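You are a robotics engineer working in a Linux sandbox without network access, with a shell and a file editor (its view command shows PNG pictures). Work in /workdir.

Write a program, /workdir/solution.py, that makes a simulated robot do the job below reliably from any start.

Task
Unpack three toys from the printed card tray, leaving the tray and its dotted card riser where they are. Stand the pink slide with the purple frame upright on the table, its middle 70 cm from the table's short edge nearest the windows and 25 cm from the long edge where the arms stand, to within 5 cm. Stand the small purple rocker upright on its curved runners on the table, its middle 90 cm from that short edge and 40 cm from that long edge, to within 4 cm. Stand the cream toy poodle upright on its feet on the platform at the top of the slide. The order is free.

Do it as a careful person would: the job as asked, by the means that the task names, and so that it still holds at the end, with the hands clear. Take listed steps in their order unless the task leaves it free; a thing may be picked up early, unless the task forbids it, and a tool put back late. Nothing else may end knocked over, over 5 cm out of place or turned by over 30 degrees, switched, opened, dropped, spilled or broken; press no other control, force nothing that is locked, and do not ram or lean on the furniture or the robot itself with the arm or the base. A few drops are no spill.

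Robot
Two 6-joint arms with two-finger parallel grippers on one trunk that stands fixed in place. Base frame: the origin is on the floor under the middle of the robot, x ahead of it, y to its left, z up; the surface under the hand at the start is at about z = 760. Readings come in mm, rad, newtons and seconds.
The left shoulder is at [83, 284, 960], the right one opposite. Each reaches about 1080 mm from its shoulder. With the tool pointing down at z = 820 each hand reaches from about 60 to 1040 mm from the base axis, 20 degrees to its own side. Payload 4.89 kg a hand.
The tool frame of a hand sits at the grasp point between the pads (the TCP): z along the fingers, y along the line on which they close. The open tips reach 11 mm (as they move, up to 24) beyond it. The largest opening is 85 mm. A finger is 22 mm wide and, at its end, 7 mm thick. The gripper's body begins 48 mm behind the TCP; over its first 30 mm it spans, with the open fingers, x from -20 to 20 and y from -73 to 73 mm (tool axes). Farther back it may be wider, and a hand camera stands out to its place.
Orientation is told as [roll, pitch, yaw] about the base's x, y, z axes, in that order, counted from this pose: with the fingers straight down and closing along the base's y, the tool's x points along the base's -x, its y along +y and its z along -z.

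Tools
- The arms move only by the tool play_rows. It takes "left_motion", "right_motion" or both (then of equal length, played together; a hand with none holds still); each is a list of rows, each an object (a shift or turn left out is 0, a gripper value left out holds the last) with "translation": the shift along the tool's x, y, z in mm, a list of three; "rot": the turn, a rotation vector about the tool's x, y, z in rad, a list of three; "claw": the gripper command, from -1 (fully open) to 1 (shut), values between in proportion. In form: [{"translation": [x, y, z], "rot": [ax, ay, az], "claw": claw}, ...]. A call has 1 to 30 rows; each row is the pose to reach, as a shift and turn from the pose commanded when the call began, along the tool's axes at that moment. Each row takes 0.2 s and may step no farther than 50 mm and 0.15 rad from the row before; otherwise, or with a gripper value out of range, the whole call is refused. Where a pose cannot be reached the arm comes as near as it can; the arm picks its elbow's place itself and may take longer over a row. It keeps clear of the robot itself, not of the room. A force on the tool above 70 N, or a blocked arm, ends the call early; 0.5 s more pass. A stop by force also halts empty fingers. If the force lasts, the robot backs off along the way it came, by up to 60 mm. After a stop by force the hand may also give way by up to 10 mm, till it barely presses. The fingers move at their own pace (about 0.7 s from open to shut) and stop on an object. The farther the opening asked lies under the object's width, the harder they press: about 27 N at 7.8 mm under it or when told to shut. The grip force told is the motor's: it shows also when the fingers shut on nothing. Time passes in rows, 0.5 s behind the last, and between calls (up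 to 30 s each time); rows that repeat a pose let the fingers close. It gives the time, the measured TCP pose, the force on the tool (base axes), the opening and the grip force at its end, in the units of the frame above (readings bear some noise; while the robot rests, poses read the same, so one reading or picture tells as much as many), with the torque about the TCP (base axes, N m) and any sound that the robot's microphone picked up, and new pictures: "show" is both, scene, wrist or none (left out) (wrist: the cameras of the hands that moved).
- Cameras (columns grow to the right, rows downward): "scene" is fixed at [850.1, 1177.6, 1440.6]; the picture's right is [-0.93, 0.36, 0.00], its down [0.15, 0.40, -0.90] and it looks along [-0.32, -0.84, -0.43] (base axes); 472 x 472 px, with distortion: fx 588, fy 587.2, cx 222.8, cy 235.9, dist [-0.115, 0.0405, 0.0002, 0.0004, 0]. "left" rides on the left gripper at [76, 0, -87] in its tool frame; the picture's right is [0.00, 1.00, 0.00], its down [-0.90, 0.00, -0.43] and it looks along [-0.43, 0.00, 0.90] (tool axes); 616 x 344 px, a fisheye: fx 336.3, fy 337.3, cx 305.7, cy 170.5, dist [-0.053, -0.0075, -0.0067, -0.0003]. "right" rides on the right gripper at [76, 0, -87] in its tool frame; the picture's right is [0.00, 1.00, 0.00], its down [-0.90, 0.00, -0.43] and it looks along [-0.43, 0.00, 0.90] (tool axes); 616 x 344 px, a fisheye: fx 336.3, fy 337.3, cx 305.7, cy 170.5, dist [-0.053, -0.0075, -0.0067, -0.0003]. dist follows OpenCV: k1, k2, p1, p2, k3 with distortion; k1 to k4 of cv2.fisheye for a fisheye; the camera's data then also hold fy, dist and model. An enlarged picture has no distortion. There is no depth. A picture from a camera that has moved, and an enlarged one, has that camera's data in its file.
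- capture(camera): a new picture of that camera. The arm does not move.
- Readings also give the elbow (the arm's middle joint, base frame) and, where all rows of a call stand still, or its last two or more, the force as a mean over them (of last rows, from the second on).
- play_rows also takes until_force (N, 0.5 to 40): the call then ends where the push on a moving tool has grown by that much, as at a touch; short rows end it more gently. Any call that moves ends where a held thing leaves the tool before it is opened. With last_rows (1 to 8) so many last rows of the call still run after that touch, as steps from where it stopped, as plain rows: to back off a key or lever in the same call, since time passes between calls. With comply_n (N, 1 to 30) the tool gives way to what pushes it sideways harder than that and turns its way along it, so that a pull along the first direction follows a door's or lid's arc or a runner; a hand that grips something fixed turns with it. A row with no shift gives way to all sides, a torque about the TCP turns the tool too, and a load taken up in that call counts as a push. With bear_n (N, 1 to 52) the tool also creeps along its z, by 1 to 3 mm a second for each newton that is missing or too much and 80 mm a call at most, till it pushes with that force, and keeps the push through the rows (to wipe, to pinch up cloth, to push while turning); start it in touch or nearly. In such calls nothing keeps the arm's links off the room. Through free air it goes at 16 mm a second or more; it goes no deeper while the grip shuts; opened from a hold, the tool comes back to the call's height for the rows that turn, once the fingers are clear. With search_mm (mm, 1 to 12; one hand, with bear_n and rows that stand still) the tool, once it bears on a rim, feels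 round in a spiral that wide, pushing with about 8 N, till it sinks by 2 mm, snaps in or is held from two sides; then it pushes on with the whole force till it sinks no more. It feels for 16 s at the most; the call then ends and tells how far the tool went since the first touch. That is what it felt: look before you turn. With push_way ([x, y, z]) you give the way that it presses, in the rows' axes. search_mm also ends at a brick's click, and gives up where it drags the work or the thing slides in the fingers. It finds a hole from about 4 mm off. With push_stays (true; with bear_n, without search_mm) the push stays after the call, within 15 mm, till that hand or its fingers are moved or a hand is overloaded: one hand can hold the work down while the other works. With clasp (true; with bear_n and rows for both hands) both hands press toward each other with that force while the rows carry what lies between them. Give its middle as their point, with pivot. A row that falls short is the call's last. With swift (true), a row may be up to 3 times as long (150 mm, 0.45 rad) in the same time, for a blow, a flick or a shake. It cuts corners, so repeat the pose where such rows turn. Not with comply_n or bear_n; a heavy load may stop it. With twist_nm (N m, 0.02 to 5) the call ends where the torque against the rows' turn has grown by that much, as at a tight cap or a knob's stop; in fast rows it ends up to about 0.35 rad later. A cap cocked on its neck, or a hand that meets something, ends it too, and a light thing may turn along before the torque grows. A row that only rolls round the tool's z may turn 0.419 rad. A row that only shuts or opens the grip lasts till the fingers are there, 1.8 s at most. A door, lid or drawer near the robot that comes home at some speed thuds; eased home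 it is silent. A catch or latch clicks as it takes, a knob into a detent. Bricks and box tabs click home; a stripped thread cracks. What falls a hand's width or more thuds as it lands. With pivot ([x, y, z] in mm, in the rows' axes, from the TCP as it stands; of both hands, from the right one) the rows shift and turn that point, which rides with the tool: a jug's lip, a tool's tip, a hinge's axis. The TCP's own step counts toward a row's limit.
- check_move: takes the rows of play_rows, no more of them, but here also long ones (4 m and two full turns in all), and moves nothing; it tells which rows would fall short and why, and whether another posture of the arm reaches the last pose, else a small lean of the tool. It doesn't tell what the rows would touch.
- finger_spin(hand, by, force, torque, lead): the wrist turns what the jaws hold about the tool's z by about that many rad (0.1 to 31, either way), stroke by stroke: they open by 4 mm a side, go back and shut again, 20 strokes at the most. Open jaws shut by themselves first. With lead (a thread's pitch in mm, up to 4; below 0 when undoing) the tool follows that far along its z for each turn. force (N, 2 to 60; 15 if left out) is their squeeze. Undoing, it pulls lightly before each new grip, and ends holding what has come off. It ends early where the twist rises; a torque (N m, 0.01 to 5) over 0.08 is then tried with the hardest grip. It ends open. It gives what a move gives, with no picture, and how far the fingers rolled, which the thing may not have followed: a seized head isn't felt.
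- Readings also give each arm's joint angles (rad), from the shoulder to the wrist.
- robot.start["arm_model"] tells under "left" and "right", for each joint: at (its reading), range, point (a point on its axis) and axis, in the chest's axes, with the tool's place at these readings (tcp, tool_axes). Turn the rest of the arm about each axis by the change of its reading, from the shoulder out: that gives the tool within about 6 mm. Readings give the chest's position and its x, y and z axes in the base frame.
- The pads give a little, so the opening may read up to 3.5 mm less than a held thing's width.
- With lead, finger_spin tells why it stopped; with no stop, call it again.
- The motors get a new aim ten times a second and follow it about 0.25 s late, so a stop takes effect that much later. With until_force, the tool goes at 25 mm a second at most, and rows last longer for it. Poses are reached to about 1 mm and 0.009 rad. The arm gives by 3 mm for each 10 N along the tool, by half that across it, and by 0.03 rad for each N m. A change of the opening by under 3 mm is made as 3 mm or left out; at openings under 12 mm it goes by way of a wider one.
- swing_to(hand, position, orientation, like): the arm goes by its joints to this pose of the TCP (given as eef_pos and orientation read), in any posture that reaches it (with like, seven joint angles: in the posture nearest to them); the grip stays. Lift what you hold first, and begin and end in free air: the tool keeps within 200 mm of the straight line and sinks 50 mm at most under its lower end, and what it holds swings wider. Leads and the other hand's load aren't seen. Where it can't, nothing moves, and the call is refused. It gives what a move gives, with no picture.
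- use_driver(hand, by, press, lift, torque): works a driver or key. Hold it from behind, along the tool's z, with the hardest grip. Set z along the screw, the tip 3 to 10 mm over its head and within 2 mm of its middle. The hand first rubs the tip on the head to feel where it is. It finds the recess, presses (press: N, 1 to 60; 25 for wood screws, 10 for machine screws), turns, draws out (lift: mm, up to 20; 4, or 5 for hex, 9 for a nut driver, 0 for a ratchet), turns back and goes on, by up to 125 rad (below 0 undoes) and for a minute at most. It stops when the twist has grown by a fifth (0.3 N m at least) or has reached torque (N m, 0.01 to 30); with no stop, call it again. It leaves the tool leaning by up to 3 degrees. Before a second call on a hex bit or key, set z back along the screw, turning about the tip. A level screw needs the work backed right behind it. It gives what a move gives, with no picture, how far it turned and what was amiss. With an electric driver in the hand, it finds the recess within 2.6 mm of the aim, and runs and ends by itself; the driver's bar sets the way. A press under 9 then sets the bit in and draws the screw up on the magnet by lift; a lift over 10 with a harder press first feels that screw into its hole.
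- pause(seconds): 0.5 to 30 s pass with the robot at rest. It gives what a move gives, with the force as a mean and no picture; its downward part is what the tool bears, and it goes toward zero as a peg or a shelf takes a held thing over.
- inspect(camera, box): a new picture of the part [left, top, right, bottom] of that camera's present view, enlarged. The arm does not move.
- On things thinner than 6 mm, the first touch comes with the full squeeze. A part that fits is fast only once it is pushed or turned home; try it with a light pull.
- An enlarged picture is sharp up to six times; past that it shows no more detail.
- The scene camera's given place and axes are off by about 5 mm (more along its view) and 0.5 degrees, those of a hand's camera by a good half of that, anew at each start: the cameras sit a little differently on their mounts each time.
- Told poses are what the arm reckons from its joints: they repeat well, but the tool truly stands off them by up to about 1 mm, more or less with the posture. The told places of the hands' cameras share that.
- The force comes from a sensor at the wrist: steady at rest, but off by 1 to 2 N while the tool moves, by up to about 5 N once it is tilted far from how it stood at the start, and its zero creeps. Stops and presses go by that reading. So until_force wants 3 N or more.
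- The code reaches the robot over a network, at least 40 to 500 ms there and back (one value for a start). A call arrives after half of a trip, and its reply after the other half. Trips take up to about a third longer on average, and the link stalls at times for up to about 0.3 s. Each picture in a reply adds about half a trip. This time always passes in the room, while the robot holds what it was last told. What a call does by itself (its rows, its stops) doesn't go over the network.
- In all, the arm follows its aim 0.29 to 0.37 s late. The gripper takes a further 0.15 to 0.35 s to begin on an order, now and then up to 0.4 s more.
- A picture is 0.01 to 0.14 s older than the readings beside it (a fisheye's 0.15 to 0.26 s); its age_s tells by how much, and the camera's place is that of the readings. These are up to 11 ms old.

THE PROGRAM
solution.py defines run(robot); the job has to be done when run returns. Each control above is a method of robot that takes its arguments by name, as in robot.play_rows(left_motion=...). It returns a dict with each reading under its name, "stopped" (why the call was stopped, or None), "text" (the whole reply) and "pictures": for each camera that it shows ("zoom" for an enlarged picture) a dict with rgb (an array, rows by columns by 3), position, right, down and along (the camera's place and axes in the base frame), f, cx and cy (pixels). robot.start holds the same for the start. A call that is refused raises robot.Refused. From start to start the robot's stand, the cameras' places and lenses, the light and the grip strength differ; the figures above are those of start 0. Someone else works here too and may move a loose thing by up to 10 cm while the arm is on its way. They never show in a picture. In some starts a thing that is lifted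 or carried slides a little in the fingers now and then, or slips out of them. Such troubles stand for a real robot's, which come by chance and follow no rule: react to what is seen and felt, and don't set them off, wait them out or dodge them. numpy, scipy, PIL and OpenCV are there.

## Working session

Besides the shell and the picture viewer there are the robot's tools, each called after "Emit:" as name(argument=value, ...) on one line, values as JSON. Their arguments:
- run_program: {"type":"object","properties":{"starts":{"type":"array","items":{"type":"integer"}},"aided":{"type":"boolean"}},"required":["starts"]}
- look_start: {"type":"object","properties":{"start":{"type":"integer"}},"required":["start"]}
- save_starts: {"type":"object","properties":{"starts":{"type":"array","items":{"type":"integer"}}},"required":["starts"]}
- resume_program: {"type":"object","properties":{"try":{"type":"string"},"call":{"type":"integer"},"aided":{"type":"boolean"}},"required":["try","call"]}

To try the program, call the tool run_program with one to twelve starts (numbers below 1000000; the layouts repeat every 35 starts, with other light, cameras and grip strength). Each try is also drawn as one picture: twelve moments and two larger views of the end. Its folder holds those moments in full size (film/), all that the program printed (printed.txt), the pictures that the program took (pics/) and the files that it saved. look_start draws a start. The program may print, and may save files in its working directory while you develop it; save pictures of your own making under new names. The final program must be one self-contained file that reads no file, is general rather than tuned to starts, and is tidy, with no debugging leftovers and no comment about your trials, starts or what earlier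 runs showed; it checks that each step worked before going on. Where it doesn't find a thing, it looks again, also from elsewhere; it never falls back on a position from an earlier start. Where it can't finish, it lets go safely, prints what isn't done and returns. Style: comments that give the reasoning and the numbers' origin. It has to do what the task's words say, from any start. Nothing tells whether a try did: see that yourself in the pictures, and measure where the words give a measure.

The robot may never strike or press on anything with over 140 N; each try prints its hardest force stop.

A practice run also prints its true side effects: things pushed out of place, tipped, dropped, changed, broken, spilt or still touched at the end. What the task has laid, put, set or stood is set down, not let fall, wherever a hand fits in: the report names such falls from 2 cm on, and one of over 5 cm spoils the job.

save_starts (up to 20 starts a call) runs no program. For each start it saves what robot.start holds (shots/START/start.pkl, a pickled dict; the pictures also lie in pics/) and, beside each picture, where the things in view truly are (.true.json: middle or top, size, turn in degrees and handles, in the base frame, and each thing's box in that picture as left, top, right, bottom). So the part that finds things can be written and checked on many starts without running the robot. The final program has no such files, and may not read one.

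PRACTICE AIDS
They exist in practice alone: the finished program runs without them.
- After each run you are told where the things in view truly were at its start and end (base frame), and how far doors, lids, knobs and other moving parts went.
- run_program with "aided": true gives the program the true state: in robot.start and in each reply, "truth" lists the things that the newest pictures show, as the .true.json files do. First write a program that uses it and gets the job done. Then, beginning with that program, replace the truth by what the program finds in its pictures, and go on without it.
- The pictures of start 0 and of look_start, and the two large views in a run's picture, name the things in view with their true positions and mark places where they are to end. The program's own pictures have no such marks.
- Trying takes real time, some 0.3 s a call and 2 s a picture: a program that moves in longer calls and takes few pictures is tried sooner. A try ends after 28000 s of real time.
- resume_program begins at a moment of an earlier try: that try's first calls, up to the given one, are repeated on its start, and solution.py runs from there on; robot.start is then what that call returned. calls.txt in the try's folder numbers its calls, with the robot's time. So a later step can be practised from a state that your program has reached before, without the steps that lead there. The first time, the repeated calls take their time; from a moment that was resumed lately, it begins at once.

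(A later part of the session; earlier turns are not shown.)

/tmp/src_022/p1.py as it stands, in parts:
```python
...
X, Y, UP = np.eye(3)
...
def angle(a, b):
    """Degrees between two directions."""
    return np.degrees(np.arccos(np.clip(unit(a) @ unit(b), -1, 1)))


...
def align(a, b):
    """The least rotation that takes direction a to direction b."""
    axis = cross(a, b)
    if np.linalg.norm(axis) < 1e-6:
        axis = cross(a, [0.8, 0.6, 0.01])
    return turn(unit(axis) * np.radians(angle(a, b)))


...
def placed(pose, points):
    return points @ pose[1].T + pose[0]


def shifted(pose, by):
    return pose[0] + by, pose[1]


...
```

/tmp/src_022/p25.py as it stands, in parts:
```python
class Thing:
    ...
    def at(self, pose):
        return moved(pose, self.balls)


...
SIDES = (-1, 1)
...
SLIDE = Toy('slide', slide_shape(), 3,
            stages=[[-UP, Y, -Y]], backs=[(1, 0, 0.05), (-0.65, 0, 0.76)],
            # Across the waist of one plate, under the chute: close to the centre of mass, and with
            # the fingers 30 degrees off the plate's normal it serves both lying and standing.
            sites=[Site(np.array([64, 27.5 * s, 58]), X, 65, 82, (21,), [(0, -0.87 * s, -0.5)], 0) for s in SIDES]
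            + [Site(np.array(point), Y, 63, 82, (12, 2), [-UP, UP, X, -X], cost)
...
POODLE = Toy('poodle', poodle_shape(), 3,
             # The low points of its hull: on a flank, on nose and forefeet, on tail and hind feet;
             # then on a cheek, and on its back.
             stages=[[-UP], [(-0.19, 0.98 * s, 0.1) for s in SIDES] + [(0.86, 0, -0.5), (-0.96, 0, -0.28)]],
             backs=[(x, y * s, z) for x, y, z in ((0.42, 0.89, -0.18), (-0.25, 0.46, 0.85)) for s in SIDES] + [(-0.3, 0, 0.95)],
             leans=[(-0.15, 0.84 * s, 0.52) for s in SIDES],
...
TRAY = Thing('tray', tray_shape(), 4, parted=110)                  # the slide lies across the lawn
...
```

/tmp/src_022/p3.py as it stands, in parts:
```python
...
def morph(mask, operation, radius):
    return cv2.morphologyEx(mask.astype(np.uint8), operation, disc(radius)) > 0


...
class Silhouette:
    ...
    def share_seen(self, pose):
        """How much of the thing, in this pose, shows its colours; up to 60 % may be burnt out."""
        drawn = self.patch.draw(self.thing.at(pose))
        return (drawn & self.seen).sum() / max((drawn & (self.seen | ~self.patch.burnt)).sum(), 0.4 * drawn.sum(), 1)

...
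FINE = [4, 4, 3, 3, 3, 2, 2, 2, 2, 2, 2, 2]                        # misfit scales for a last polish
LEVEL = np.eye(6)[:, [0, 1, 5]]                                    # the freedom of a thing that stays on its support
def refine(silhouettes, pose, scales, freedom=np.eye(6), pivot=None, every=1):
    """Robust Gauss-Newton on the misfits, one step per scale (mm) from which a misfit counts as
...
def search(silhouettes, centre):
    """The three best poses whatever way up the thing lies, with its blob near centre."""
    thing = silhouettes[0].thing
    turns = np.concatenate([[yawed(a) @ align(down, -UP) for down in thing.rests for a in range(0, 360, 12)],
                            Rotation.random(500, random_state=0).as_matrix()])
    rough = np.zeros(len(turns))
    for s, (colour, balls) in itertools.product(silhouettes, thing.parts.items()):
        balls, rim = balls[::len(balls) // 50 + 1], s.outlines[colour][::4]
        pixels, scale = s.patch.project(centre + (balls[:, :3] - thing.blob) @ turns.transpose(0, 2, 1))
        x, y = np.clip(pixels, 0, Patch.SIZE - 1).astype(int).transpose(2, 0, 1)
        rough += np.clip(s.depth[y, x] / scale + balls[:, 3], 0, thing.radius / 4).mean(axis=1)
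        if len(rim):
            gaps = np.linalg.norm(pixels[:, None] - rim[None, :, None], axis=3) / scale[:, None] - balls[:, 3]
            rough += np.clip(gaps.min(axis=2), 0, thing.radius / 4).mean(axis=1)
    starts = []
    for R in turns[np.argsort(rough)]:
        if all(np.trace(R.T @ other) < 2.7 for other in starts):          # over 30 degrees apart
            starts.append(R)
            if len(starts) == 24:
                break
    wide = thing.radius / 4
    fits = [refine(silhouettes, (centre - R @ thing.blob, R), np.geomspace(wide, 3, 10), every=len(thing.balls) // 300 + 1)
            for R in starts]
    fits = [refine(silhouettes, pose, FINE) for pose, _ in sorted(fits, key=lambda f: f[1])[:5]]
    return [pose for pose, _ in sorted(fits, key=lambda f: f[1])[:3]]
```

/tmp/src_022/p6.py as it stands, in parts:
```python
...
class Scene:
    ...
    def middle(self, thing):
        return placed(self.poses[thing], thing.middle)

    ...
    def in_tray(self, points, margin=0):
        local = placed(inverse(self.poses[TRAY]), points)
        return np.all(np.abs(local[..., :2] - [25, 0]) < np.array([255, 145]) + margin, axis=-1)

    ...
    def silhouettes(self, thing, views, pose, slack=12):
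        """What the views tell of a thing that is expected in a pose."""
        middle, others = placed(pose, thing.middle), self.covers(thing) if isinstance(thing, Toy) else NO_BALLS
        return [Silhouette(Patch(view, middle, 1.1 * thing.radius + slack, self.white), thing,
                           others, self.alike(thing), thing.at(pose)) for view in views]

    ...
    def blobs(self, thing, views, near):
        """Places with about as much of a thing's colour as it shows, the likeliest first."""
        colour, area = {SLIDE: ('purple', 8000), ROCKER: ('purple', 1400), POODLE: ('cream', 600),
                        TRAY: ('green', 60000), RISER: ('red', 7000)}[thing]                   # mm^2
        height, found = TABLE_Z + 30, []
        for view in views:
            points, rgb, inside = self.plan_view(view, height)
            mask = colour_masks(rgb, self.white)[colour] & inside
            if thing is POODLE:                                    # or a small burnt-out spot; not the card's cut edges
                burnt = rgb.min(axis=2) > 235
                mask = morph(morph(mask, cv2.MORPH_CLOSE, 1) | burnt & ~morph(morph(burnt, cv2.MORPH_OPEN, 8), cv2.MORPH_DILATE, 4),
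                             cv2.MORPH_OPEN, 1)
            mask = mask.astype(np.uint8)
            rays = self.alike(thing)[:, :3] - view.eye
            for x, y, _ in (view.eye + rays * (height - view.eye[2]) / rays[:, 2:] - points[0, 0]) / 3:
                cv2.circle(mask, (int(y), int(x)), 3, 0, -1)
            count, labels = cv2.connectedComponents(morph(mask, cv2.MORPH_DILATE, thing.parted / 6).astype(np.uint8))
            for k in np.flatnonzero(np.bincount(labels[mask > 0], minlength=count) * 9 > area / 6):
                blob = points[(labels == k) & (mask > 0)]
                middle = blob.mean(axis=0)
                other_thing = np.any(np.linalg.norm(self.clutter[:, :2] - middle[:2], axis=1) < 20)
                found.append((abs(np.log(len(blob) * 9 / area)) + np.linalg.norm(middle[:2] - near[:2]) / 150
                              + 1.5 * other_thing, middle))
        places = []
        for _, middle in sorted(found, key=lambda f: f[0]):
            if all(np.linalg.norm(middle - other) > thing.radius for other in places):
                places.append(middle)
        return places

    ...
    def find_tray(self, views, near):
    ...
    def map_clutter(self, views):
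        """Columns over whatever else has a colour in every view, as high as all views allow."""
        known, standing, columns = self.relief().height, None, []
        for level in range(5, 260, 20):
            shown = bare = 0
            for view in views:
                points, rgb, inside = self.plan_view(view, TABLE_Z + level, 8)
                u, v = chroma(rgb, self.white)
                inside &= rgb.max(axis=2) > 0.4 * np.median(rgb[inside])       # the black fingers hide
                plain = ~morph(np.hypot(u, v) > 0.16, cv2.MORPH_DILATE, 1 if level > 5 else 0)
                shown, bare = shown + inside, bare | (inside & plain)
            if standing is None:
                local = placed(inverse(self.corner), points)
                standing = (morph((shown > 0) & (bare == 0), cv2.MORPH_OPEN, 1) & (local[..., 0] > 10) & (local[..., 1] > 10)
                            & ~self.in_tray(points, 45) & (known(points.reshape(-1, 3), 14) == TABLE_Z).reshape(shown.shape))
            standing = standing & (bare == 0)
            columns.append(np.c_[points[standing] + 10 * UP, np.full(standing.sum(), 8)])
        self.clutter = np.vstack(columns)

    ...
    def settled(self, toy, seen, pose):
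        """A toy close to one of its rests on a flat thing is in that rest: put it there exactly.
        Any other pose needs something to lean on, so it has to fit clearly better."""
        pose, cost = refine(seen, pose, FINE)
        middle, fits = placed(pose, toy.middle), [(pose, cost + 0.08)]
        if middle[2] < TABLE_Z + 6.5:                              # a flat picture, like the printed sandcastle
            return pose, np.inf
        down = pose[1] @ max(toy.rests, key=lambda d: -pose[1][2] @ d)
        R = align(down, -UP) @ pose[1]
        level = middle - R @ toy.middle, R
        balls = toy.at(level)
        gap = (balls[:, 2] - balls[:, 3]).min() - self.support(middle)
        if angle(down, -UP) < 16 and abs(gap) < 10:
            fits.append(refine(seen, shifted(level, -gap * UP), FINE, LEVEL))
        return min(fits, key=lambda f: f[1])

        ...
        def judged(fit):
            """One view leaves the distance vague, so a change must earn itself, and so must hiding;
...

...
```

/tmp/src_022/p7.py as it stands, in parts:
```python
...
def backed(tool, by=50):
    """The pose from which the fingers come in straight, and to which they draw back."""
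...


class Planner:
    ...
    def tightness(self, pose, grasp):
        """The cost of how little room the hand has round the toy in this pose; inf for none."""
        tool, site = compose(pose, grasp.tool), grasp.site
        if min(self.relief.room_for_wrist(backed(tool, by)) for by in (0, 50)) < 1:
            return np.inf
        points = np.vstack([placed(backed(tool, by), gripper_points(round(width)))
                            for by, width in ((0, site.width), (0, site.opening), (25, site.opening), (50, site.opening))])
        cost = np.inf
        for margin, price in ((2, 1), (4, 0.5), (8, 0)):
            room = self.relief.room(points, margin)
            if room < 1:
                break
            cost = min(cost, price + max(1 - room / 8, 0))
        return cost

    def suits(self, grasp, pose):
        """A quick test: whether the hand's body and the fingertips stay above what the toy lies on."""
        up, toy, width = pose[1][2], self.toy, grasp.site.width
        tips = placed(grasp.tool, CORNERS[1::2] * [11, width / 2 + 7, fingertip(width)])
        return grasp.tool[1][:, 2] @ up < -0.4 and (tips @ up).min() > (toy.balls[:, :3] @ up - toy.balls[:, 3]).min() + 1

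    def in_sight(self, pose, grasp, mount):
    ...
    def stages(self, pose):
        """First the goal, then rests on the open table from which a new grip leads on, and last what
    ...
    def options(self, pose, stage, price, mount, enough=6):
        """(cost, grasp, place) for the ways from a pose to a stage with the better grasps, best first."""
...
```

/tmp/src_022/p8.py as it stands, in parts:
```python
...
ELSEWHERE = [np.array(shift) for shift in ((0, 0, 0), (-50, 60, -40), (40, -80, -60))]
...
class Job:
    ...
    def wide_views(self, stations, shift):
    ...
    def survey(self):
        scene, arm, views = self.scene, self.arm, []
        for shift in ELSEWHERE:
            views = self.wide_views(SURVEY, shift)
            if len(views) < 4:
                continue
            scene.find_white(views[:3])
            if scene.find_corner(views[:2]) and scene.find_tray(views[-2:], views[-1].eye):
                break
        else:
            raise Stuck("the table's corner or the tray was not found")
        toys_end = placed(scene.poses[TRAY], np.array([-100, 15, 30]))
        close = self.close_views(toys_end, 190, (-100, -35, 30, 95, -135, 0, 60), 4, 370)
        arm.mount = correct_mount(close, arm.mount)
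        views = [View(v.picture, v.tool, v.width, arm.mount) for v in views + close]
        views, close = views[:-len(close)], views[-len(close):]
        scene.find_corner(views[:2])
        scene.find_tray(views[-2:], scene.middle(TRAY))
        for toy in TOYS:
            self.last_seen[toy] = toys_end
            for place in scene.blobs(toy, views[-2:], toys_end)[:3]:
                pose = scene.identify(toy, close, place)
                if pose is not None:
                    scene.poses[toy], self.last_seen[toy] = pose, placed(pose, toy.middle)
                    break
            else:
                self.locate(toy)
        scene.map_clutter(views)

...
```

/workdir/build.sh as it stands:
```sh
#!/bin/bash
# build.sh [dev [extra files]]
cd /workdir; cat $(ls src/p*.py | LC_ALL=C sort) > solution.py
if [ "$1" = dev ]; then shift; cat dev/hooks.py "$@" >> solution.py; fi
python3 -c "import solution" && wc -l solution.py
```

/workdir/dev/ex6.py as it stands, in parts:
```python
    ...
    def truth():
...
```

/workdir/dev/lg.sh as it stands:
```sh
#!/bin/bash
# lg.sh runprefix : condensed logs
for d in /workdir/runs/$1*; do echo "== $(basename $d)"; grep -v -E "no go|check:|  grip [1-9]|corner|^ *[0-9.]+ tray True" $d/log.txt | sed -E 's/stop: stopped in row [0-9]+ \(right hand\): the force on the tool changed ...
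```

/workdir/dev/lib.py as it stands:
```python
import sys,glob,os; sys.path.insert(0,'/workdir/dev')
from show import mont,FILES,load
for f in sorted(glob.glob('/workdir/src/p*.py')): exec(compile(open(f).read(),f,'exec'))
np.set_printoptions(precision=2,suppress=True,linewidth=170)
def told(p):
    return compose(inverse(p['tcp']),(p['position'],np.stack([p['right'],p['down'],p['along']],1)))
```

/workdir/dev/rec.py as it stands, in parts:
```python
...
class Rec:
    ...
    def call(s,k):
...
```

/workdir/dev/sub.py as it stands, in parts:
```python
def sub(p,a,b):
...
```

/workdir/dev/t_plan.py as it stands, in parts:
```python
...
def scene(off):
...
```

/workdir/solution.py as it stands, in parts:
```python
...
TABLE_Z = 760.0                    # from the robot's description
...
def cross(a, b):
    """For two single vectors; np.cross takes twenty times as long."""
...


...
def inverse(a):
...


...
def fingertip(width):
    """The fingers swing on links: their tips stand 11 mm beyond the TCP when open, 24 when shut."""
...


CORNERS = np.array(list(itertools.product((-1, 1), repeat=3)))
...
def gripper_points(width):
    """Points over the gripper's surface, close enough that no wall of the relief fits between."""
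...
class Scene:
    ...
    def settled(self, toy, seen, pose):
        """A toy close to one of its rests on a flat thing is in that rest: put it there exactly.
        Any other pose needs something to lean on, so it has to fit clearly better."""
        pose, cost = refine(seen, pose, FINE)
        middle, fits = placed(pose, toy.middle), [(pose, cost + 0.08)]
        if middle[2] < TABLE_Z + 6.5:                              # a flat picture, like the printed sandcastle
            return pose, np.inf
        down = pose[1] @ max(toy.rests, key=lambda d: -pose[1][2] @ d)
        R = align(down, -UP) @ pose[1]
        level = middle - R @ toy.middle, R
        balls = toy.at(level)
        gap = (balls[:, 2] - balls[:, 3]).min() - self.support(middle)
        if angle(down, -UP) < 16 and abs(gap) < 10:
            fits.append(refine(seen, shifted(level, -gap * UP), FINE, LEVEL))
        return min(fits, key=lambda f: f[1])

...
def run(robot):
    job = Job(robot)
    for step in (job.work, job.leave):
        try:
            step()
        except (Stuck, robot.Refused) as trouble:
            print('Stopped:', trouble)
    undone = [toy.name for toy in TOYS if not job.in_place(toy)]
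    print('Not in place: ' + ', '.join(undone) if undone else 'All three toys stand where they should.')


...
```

View /workdir/runs/023_start302/film.png

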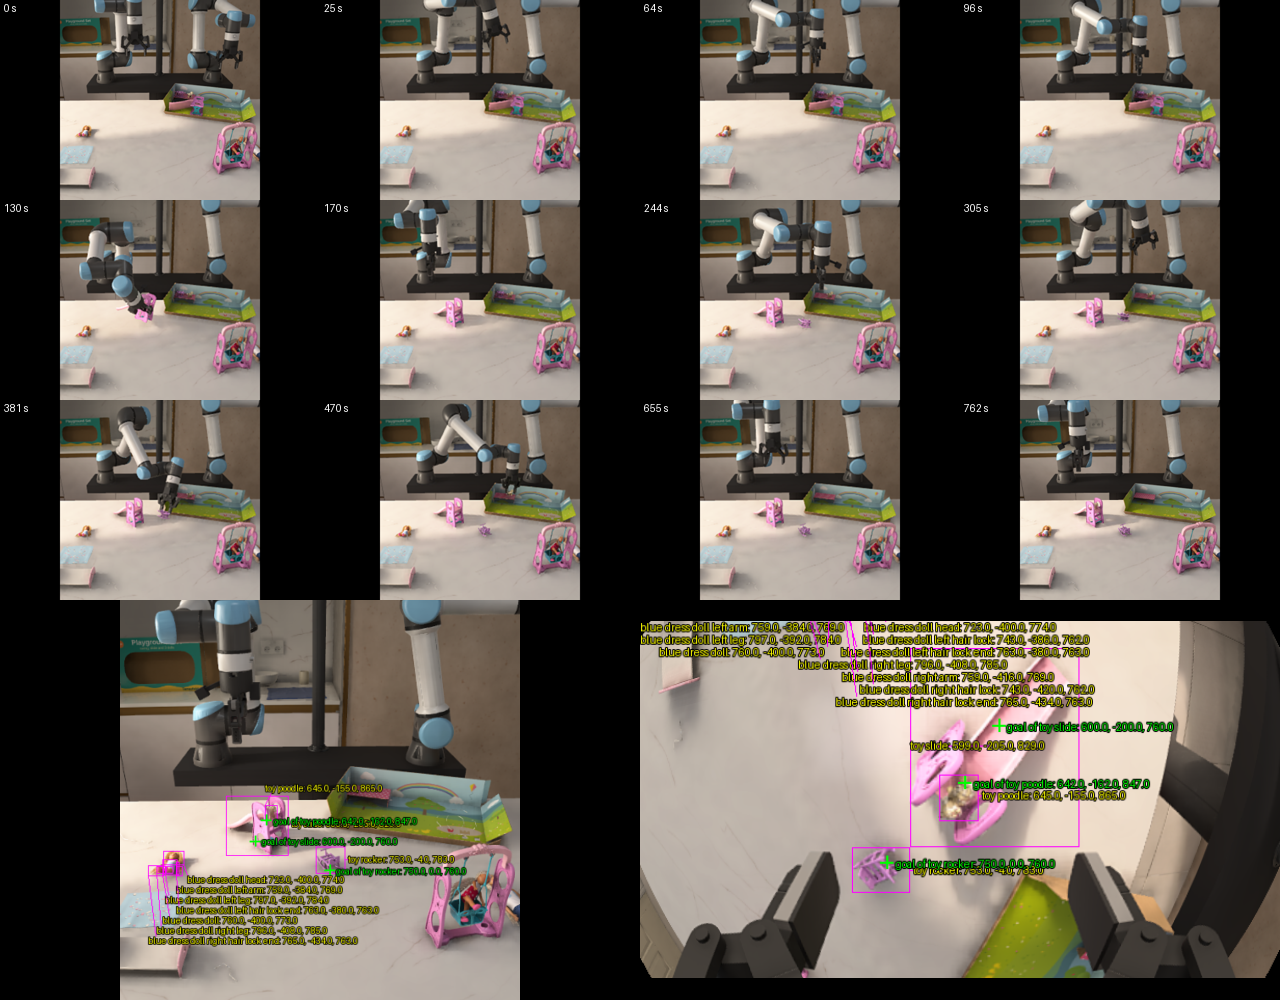

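```bash
cd /workdir && cat dev/ov.py | head -40; cat dev/rec.py; python3 dev/ov.py 023_start302:34,37,40
```

```text
from rec import *
import sys
ims=[]
for a in sys.argv[1:]:
    run,ks=a.split(':'); R=Rec(run)
    for k in map(int,ks.split(',')):
        sc,toy,V,ex=R.call(k); kind=R.calls[k]['kind']
        if kind=='in_hand':
            pose=compose(V[0].tool,ex[0]); h=sc.in_hand(toy,V[0],ex[0],toy.sites[ex[1]] if isinstance(ex[1],int) else Site(*ex[1]))
            ims.append(overlay(sc.silhouettes(toy,V,pose,.3*toy.radius+12)[0],pose,compose(V[0].tool,h))); continue
        pose=sc.poses.get(toy) or (ex[0]-toy.middle,np.eye(3))
        ims+=[overlay(s,pose) for s in sc.silhouettes(toy,V,pose,20)]
mont(ims,4,300)
from lib import *
import pickle
TH={t.name:t for t in (SLIDE,ROCKER,POODLE,TRAY,RISER)}
HT={'slide':138,'rocker':45,'poodle':38}
class Rec:
    def __init__(s,run):
        s.dir=glob.glob(f'/workdir/runs/{run}*')[0]; s.d=pickle.load(open(s.dir+'/rec.pkl','rb')); s.calls=s.d['calls']
    def view(s,k):
        v=s.d['views'][k]; p=dict(v['picture']); p['rgb']=cv2.imdecode(p['rgb'],1); V=View(p,v['tool'],v['width'],v['mount']); V.truth=v['truth']; V.no=k; return V
    def call(s,k):
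        c=s.calls[k]; sc=Scene(); sc.white=c['white']; sc.poses={TH[n]:p for n,p in c['poses'].items()}
        return sc,TH[c['toy']],[s.view(i) for i in c['views'] if i is not None],c['extra']
def overlay(s,*poses):
    p=s.patch; im=np.clip(p.rgb,0,255).astype(np.uint8)
    for m,c in [(s.seen,(0,255,0)),(p.hidden,(0,0,255))]+[(p.draw(s.thing.at(q)),c) for q,c in zip(poses,((255,255,0),(255,0,0)))]:
        cs,_=cv2.findContours(m.astype(np.uint8),cv2.RETR_LIST,cv2.CHAIN_APPROX_NONE); cv2.drawContours(im,cs,-1,c,1)
    return im
```

View /tmp/m.png

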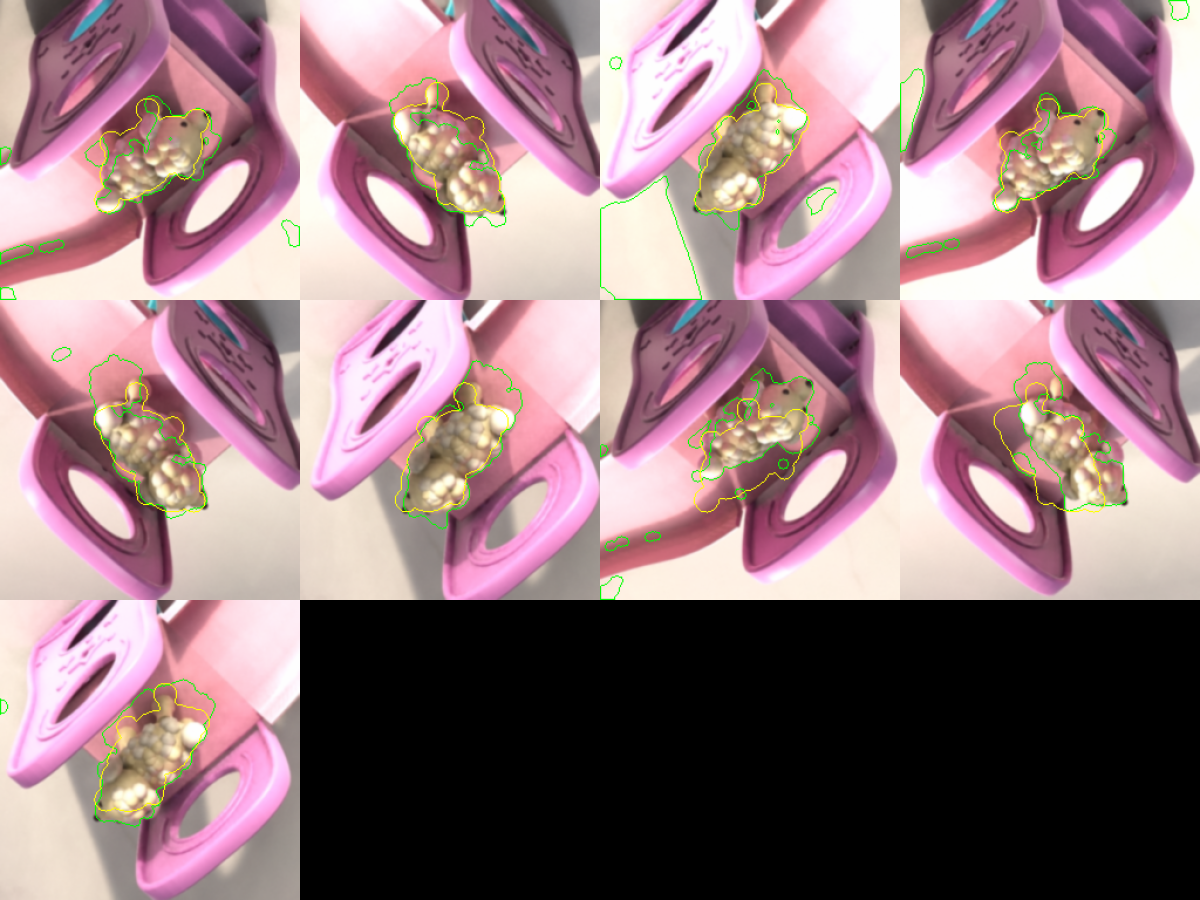

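```bash
cd /workdir/dev && cat reg.sh; cat > t_tilt.py <<'EOF'
from rec import *
import sys
for run in sorted(glob.glob('/workdir/runs/0[12]*_start*')):
    import os
    if not os.path.exists(run+'/rec.pkl'): continue
    R=Rec(os.path.basename(run))
    for k,c in enumerate(R.calls):
        if c['kind']!='identify' or c['toy']!='poodle' or not c['extra'] or c['extra'][0][2]<835: continue
        sc,toy,V,ex=R.call(k)
        if toy not in sc.poses or SLIDE not in sc.poses or len(V)<2: continue
        pose=sc.poses[toy]
        if pose[0][2]<830: continue
        seen=sc.silhouettes(toy,V,pose)
        f,cf=refine(seen,pose,FINE)
        mid=placed(f,toy.middle); Rr=align(f[1][:,2],UP)@f[1]; lv=(mid-Rr@toy.middle,Rr); lv=shifted(lv,(847-lv[0][2])*UP)
        u,cu=refine(seen,lv,FINE,LEVEL)
        t=V[-1].truth.get('toy poodle')
        print(os.path.basename(run),k,'free t%2d c%.2f  up c%.2f  d%+.2f'%(angle(f[1][:,2],UP),cf,cu,cu-cf), t and ('true tilt',t['tilt']) or '',flush=True)
EOF
timeout 500 python3 t_tilt.py
```

```text
#!/bin/bash
cd /workdir/dev; export OMP_NUM_THREADS=1 OPENBLAS_NUM_THREADS=1; python3 t_reg.py $1 0 & python3 t_reg.py $1 1; wait; python3 t_reg.py cmp ${2:-base} $1
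011_start0 43 free t71 c0.74  up c0.83  d+0.09 ('true tilt', 96)
012_start1 35 free t 7 c0.19  up c0.21  d+0.02 ('true tilt', 0)
012_start1 38 free t 5 c0.19  up c0.21  d+0.02 ('true tilt', 0)
012_start4 40 free t11 c0.30  up c0.32  d+0.02 ('true tilt', 0)
012_start4 43 free t13 c0.30  up c0.32  d+0.02 ('true tilt', 0)
012_start5 35 free t 6 c0.13  up c0.14  d+0.01 ('true tilt', 0)
012_start5 38 free t 5 c0.13  up c0.14  d+0.01 ('true tilt', 0)
016_start23 36 free t 7 c0.30  up c0.31  d+0.02 ('true tilt', 0)
016_start23 39 free t 6 c0.29  up c0.30  d+0.01 ('true tilt', 0)
016_start24 33 free t 3 c0.23  up c0.24  d+0.01 ('true tilt', 0)
016_start24 36 free t 5 c0.23  up c0.25  d+0.01 ('true tilt', 0)
016_start25 38 free t 6 c0.36  up c0.37  d+0.01 ('true tilt', 0)
017_start26 44 free t 2 c0.28  up c0.29  d+0.00 ('true tilt', 0)
017_start26 47 free t 2 c0.24  up c0.24  d+0.00 ('true tilt', 0)
017_start28 37 free t 2 c0.21  up c0.21  d+0.00 ('true tilt', 0)
017_start28 40 free t 2 c0.20  up c0.20  d+0.00 ('true tilt', 0)
018_start101 137 free t 3 c0.25  up c0.27  d+0.01 
018_start103 31 free t 1 c0.27  up c0.27  d+0.00 
018_start103 34 free t 1 c0.29  up c0.29  d+0.00 
018_start104 30 free t 6 c0.29  up c0.31  d+0.02 
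018_start104 33 free t 5 c0.31  up c0.31  d+0.01 
018_start105 35 free t 0 c0.19  up c0.20  d+0.00 
018_start105 38 free t 1 c0.19  up c0.20  d+0.01 
021_start210 84 free t 1 c0.13  up c0.15  d+0.01 ('true tilt', 0)
021_start210 87 free t 1 c0.14  up c0.15  d+0.02 ('true tilt', 0)
021_start29 79 free t 6 c0.28  up c0.28  d+0.01 ('true tilt', 0)
021_start29 82 free t 7 c0.24  up c0.25  d+0.01 ('true tilt', 0)
022_start100 32 free t 5 c0.28  up c0.29  d+0.01 
022_start100 35 free t 5 c0.27  up c0.28  d+0.01 
022_start101 35 free t 3 c0.23  up c0.26  d+0.02 
022_start101 38 free t 3 c0.23  up c0.24  d+0.01 
022_start102 36 free t 0 c0.12  up c0.12  d+0.00 
022_start102 39 free t 0 c0.12  up c0.12  d+0.00 
023_start300 30 free t 2 c0.29  up c0.30  d+0.00 
023_start300 33 free t 6 c0.28  up c0.28  d+0.01 
023_start301 30 free t 1 c0.13  up c0.14  d+0.00 
023_start301 33 free t 1 c0.16  up c0.16  d+0.00 
023_start302 34 free t13 c0.31  up c0.35  d+0.04 
023_start302 37 free t16 c0.34  up c0.38  d+0.04 
023_start302 40 free t11 c0.39  up c0.42  d+0.03 
023_start302 43 free t11 c0.38  up c0.41  d+0.03 
023_start303 30 free t 9 c0.17  up c0.20  d+0.03 
023_start303 33 free t10 c0.17  up c0.20  d+0.02 
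023_start304 30 free t 4 c0.23  up c0.24  d+0.01 
023_start304 33 free t 7 c0.26  up c0.28  d+0.02 
023_start305 30 free t 7 c0.21  up c0.23  d+0.02 
023_start305 33 free t 6 c0.21  up c0.24  d+0.03 
```

```bash
cd /workdir && dev/lg.sh 022_start100 150 | tail -28; dev/lg.sh 022_start101 150 | grep -n -E "NONE|False|CHANGED|replan"; echo; for d in runs/02[23]*; do grep -B0 -h "confirm.*slide" $d/log.txt | tail -n +2 | cut -c1-80; grep -h "identify.*slide 3" $d/log.txt | sed -n 2p | cut -c1-80; echo; done
```

```text
 286.7 PICK rocker site 1 w42.4 y [10. 0. 0.] z [ 0. 8. -6.] x [-0. 6. 8.] c0.7 True
 288.0 in_hand @21 same w 42.5 [656 12 796] y80 t90
 291.0 in_hand @22 same w 42.5 [668 7 802] y70 t69
 294.0 in_hand @23 same w 42.5 [677 4 804] y52 t46
 297.0 in_hand @24 same w 42.5 [688 3 803] y31 t21
 299.8 in_hand @25 same w 42.5 [697 3 800] y15 t0
 304.1 #154 touch F [0.7, -2.0, 4.0] at [700.8, -10.7, 807.7]
 304.1 SET rocker True [697 3 784] y15 t0
 330.9 identify @26 rocker 3 c0.10 [699 4 782] y15 t0
 359.5 identify @27 poodle 3 c0.15 [328 187 811] y99 t0
 370.2 confirm @28 poodle c0.34 [328 186 811] y103 t0
 376.1 grip 0 -> 46.1 21.5 z 825.5
 376.1 PICK poodle site 0 w46.0 y [10. 0. 0.] z [ 0. -0. -10.] x [ 0. 10. -0.] c0.4 True
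 388.0 replan [ 697 -267 779] y40 t0
 405.5 #199 touch F [-0.1, -0.7, 1.8] at [696.7, -267.1, 794.4]
 405.5 SET poodle True [ 697 -267 780] y40 t0
 434.6 identify @29 poodle 3 c0.10 [ 693 -264 779] y68 t0
 442.6 confirm @30 poodle c0.06 [ 695 -265 779] y68 t0
 448.7 grip 0 -> 46.1 21.8 z 794.2
 448.7 PICK poodle site 0 w46.0 y [10. 0. 0.] z [ 0. -0. -10.] x [ 0. -10. 0.] c0.4 True
 454.2 confirm @31 slide c0.06 [ 547 -197 829] y44 t0
 466.3 #226 touch F [0.0, -0.2, 1.9] at [590.0, -156.4, 880.6]
 466.3 SET poodle True [ 590 -156 866] y44 t0
 505.9 identify @32 poodle 3 c0.30 [ 591 -157 866] y45 t0
 540.9 identify @33 slide 3 c0.15 [ 547 -198 829] y44 t0
 569.7 identify @34 rocker 3 c0.10 [699 4 782] y15 t0
 603.8 identify @35 poodle 3 c0.28 [ 591 -157 866] y46 t0
 606.5 end cpu 35
30: 287.9 confirm @20 rocker c0.75 NONE
31: 287.9 PICK rocker site 1 w42.4 y [10. 0. 0.] z [ 0. 8. -6.] x [-0. 6. 8.] c0.7 False
36: 394.3 PICK rocker site 1 w42.4 y [10. 0. 0.] z [ 0. 8. -6.] x [-0. 6. 8.] c0.7 False

--
 454.2  confirm @31 slide c0.06 [ 547 -197  829] y44 t0
 173.0  identify @12 slide 3 c0.14 [ 546 -197  829] y44 t0

--
 547.8  confirm @34 slide c0.31 [ 594 -201  829] y45 t0
 179.3  identify @12 slide 3 c0.26 [ 595 -200  829] y45 t0

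--
 182.8  confirm @12 slide c0.08 [ 531 -228  792] y21 t90
--
 445.4  confirm @35 slide c0.13 [ 545 -203  829] y-47 t0
 171.5  identify @11 slide 3 c0.19 [ 532 -228  792] y20 t90

--
 355.3  confirm @29 slide c0.10 [ 491 -246  829] y44 t0
 155.4  identify @12 slide 3 c0.17 [ 491 -246  829] y44 t0

--
 340.4  confirm @29 slide c0.23 [ 545 -252  829] y136 t0
 151.4  identify @12 slide 3 c0.27 [ 545 -252  829] y135 t0

--
 481.7  confirm @33 slide c0.33 [ 602 -205  829] y46 t0
--
 635.2  confirm @39 slide c0.37 [ 603 -205  829] y46 t0
 169.4  identify @12 slide 3 c0.37 [ 600 -203  829] y44 t0

--
 328.9  confirm @29 slide c0.11 [ 545 -198  829] y44 t0
 145.3  identify @12 slide 3 c0.13 [ 546 -199  829] y45 t0

--
 412.6  confirm @29 slide c0.15 [ 498 -252  829] y46 t0
 181.2  identify @12 slide 3 c0.16 [ 497 -252  829] y44 t0

--
 322.5  confirm @29 slide c0.16 [ 544 -253  829] y44 t0
 140.7  identify @12 slide 3 c0.27 [ 545 -254  829] y44 t0
```

```bash
cd /workdir/dev && cat sub.py && python3 - <<'EOF'
from sub import *
sub('p6', """        \"\"\"A toy close to one of its rests on a flat thing is in that rest: put it there exactly.
        Any other pose needs something to lean on, so it has to fit clearly better.\"\"\"""",
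"""        \"\"\"A toy close to one of its rests on a flat thing is in that rest: put it there exactly.
        Any other pose needs something to lean on, so it has to fit clearly better.  Close means
        21 degrees: a shadow can tilt the poodle's fit by 15, and one that leans on a plate has 30.\"\"\"""")
sub('p6', "angle(down, -UP) < 16 and", "angle(down, -UP) < 21 and")
sub('p8', """        except (Stuck, robot.Refused) as trouble:
            print('Stopped:', trouble)""", """        except Exception as trouble:                               # whatever ends the work, the hand must let go safely
            print('Stopped:', repr(trouble))""")
EOF
cd ..; ./build.sh; awk 'length>120 {print length": "FNR": "$0}' solution.py | cut -c1-170; python3 -m pyflakes solution.py 2>&1 | head
```

```text
def sub(p,a,b):
    p=p if p.startswith('/') else '/workdir/src/'+p; s=open(p).read(); assert s.count(a)==1,(p,a,s.count(a)); open(p,'w').write(s.replace(a,b))
def between(p,a,b,new):
    p=p if p.startswith('/') else '/workdir/src/'+p; s=open(p).read(); i=s.index(a); j=s.index(b,i) if b else len(s); open(p,'w').write(s[:i]+new+s[j:])
1586 solution.py
129: 314:         for yaw, tilt, aside, lift in itertools.product(range(0, 180, 10), (0, -16, 16, -31, 31, -45, 45), (0, -7, 7), (1.6, 5)):
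121: 322:             reach = np.outer(SIDES, p[:, 1]) + radii * np.sqrt(np.maximum(1 - past_edge ** 2, 0)) - 99 * (past_edge >= 1)
130: 332:                 cost = 1 + skew / 15 + abs(tilt) / 60 + 3 * max(1 - inside / 6, 0) ** 2 + np.linalg.norm(point - self.middle) / 20
129: 338:         tools = [(tip - z * fingertip(site.width), np.stack([cross(y, z), y, z], axis=1)) for y in (site.closing, -site.closing)]
128: 381:              backs=[(x, y * s, z) for x, y, z in ((0.42, 0.89, -0.18), (-0.25, 0.46, 0.85)) for s in SIDES] + [(-0.3, 0, 0.95)],
123: 606:     fits = [refine(silhouettes, (centre - R @ thing.blob, R), np.geomspace(wide, 3, 10), every=len(thing.balls) // 300 + 1)
121: 925:         parts = [thing.at(pose) for thing, pose in self.poses.items() if isinstance(thing, Toy) and thing is not without]
132: 979:                 mask = morph(morph(mask, cv2.MORPH_CLOSE, 1) | burnt & ~morph(morph(burnt, cv2.MORPH_OPEN, 8), cv2.MORPH_DILATE, 4),
125: 1042:                 standing = (morph((shown > 0) & (bare == 0), cv2.MORPH_OPEN, 1) & (local[..., 0] > 10) & (local[..., 1] > 10)
125: 1043:                             & ~self.in_tray(points, 45) & (known(points.reshape(-1, 3), 14) == TABLE_Z).reshape(shown.shape))
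128: 1122:         if (np.linalg.norm(slid) > 8 or swung > 0.21) and judged(best) < judged(pose) - 0.06 and seen[0].share_seen(best) > 0.4:
123: 1150:                             for by, width in ((0, site.width), (0, site.opening), (25, site.opening), (50, site.opening))])
122: 1163:         return grasp.tool[1][:, 2] @ up < -0.4 and (tips @ up).min() > (toy.balls[:, :3] @ up - toy.balls[:, 3]).min() + 1
123: 1244:                         onward[id(place)] = self.options(place, [places[::2] for places in stages[k - 1]], price, mount, 2)
129: 1388:                 views = self.wide_views([((x + 40, y - 200, 1250), (x + 40, y - 50)), ((x, y - 120, 1280), (x, y - 120))], shift)
python3.13: No module named pyflakesTraceback (most recent call last):
  File "<stdin>", line 2, in <module>
  File "/workdir/dev/sub.py", line 2, in sub
    p=p if p.startswith('/') else '/workdir/src/'+p; s=open(p).read(); assert s.count(a)==1,(p,a,s.count(a)); open(p,'w').write(s.replace(a,b))
                                                       ~~~~^^^
FileNotFoundError: [Errno 2] No such file or directory: '/workdir/src/p6'
```

```bash
cd /workdir/dev && python3 - <<'EOF'
from sub import *
sub('p6.py', """        \"\"\"A toy close to one of its rests on a flat thing is in that rest: put it there exactly.
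        Any other pose needs something to lean on, so it has to fit clearly better.\"\"\"""",
"""        \"\"\"A toy close to one of its rests on a flat thing is in that rest: put it there exactly.
        Any other pose needs something to lean on, so it has to fit clearly better.  Close is within
        21 degrees: its shadow can tilt the poodle's fit by 15, and it leans on a plate at about 30.\"\"\"""")
sub('p6.py', "angle(down, -UP) < 16 and", "angle(down, -UP) < 21 and")
sub('p8.py', """        except (Stuck, robot.Refused) as trouble:
            print('Stopped:', trouble)""", """        except Exception as trouble:                               # whatever ends the work, the hand must let go
            print('Stopped:', repr(trouble))""")
# long lines
sub('p25.py', """        for yaw, tilt, aside, lift in itertools.product(range(0, 180, 10), (0, -16, 16, -31, 31, -45, 45), (0, -7, 7), (1.6, 5)):
""", """        tilts = (0, -16, 16, -31, 31, -45, 45)
        for yaw, tilt, aside, lift in itertools.product(range(0, 180, 10), tilts, (0, -7, 7), (1.6, 5)):
""")
sub('p25.py', """            reach = np.outer(SIDES, p[:, 1]) + radii * np.sqrt(np.maximum(1 - past_edge ** 2, 0)) - 99 * (past_edge >= 1)
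""", """            bulge = radii * np.sqrt(np.maximum(1 - past_edge ** 2, 0)) - 99 * (past_edge >= 1)
            reach = np.outer(SIDES, p[:, 1]) + bulge
""")
sub('p25.py', """                cost = 1 + skew / 15 + abs(tilt) / 60 + 3 * max(1 - inside / 6, 0) ** 2 + np.linalg.norm(point - self.middle) / 20
""", """                cost = (1 + skew / 15 + abs(tilt) / 60 + 3 * max(1 - inside / 6, 0) ** 2
                        + np.linalg.norm(point - self.middle) / 20)
""")
sub('p25.py', """        tools = [(tip - z * fingertip(site.width), np.stack([cross(y, z), y, z], axis=1)) for y in (site.closing, -site.closing)]
""", """        tools = [(tip - z * fingertip(site.width), np.stack([cross(y, z), y, z], axis=1))
                 for y in (site.closing, -site.closing)]
""")
sub('p25.py', """             backs=[(x, y * s, z) for x, y, z in ((0.42, 0.89, -0.18), (-0.25, 0.46, 0.85)) for s in SIDES] + [(-0.3, 0, 0.95)],
""", """             backs=[(x, y * s, z) for x, y, z in ((0.42, 0.89, -0.18), (-0.25, 0.46, 0.85)) for s in SIDES]
             + [(-0.3, 0, 0.95)],
""")
sub('p3.py', """    wide = thing.radius / 4
    fits = [refine(silhouettes, (centre - R @ thing.blob, R), np.geomspace(wide, 3, 10), every=len(thing.balls) // 300 + 1)
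            for R in starts]
""", """    scales, every = np.geomspace(thing.radius / 4, 3, 10), len(thing.balls) // 300 + 1
    fits = [refine(silhouettes, (centre - R @ thing.blob, R), scales, every=every) for R in starts]
""")
sub('p6.py', """        parts = [thing.at(pose) for thing, pose in self.poses.items() if isinstance(thing, Toy) and thing is not without]
""", """        parts = [toy.at(pose) for toy, pose in self.poses.items() if isinstance(toy, Toy) and toy is not without]
""")
sub('p6.py', """            if thing is POODLE:                                    # or a small burnt-out spot; not the card's cut edges
                burnt = rgb.min(axis=2) > 235
                mask = morph(morph(mask, cv2.MORPH_CLOSE, 1) | burnt & ~morph(morph(burnt, cv2.MORPH_OPEN, 8), cv2.MORPH_DILATE, 4),
                             cv2.MORPH_OPEN, 1)
""", """            if thing is POODLE:
                # In bright light it is a small burnt-out spot.  The card's cut edges are cream too, but thin.
                burnt = rgb.min(axis=2) > 235
                spots = burnt & ~morph(morph(burnt, cv2.MORPH_OPEN, 8), cv2.MORPH_DILATE, 4)
                mask = morph(morph(mask, cv2.MORPH_CLOSE, 1) | spots, cv2.MORPH_OPEN, 1)
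""")
sub('p6.py', """                local = placed(inverse(self.corner), points)
                standing = (morph((shown > 0) & (bare == 0), cv2.MORPH_OPEN, 1) & (local[..., 0] > 10) & (local[..., 1] > 10)
                            & ~self.in_tray(points, 45) & (known(points.reshape(-1, 3), 14) == TABLE_Z).reshape(shown.shape))
""", """                on_table = np.all(placed(inverse(self.corner), points)[..., :2] > 10, axis=2)
                open_table = (known(points.reshape(-1, 3), 14) == TABLE_Z).reshape(shown.shape)
                standing = (morph((shown > 0) & (bare == 0), cv2.MORPH_OPEN, 1)
                            & on_table & open_table & ~self.in_tray(points, 45))
""")
sub('p6.py', """        if (np.linalg.norm(slid) > 8 or swung > 0.21) and judged(best) < judged(pose) - 0.06 and seen[0].share_seen(best) > 0.4:
""", """        matters = np.linalg.norm(slid) > 8 or swung > 0.21
        if matters and judged(best) < judged(pose) - 0.06 and seen[0].share_seen(best) > 0.4:
""")
sub('p7.py', """        points = np.vstack([placed(backed(tool, by), gripper_points(round(width)))
                            for by, width in ((0, site.width), (0, site.opening), (25, site.opening), (50, site.opening))])
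""", """        way_out = (0, site.width), (0, site.opening), (25, site.opening), (50, site.opening)
        points = np.vstack([placed(backed(tool, by), gripper_points(round(width))) for by, width in way_out])
""")
sub('p7.py', """        up, toy, width = pose[1][2], self.toy, grasp.site.width
        tips = placed(grasp.tool, CORNERS[1::2] * [11, width / 2 + 7, fingertip(width)])
        return grasp.tool[1][:, 2] @ up < -0.4 and (tips @ up).min() > (toy.balls[:, :3] @ up - toy.balls[:, 3]).min() + 1
""", """        up, balls, width = pose[1][2], self.toy.balls, grasp.site.width
        tips = placed(grasp.tool, CORNERS[1::2] * [11, width / 2 + 7, fingertip(width)])
        return grasp.tool[1][:, 2] @ up < -0.4 and (tips @ up).min() > (balls[:, :3] @ up - balls[:, 3]).min() + 1
""")
sub('p7.py', """                        onward[id(place)] = self.options(place, [places[::2] for places in stages[k - 1]], price, mount, 2)
""", """                        nearer = [places[::2] for places in stages[k - 1]]
                        onward[id(place)] = self.options(place, nearer, price, mount, 2)
""")
sub('p8.py', """            for shift in ELSEWHERE:
                views = self.wide_views([((x + 40, y - 200, 1250), (x + 40, y - 50)), ((x, y - 120, 1280), (x, y - 120))], shift)
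                if scene.find_tray(views, scene.middle(TRAY)):
                    break
""", """            stations = [((x + 40, y - 200, 1250), (x + 40, y - 50)), ((x, y - 120, 1280), (x, y - 120))]
            for shift in ELSEWHERE:
                if scene.find_tray(self.wide_views(stations, shift), scene.middle(TRAY)):
                    break
""")
EOF
cd ..; ./build.sh dev; awk 'length>120 {print length": "FNR": "$0}' solution.py | cut -c1-100 | head -3; dev/reg.sh g21 2>&1 | tail -30
```

```text
1663 solution.py
130: 1607:     c = placed(pose, UP * HT[toy.name] / 2); o = '%s y%d t%d' % (c.round().astype(int), y
163: 1609:     if t: o += ' | err %s y%+d t%d/%d' % ((c - t['centre']).round().astype(int), (yaw_of(
140: 1618:             if r.get('stopped'): log('   #%d stop:' % s.n, r['stopped'][:60], 'F', r.get(
A 298 found 240 101: 51 {'slide': np.float64(1.55), 'rocker': np.float64(1.07), 'poodle': np.float64(1.1)}
B 298 found 240 101: 51 {'slide': np.float64(1.55), 'rocker': np.float64(1.07), 'poodle': np.float64(1.1)}
('018_start101', 86, 'poodle') [ 507 -422  787] eNone [ 509 -422  779] eNone
```

```bash
cd /workdir && ./build.sh dev && grep -n "< 21 and" solution.py && rm -rf /tmp/src_024 && cp -r src /tmp/src_024
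```

```text
1663 solution.py
1091:        if angle(down, -UP) < 21 and abs(gap) < 10:
```

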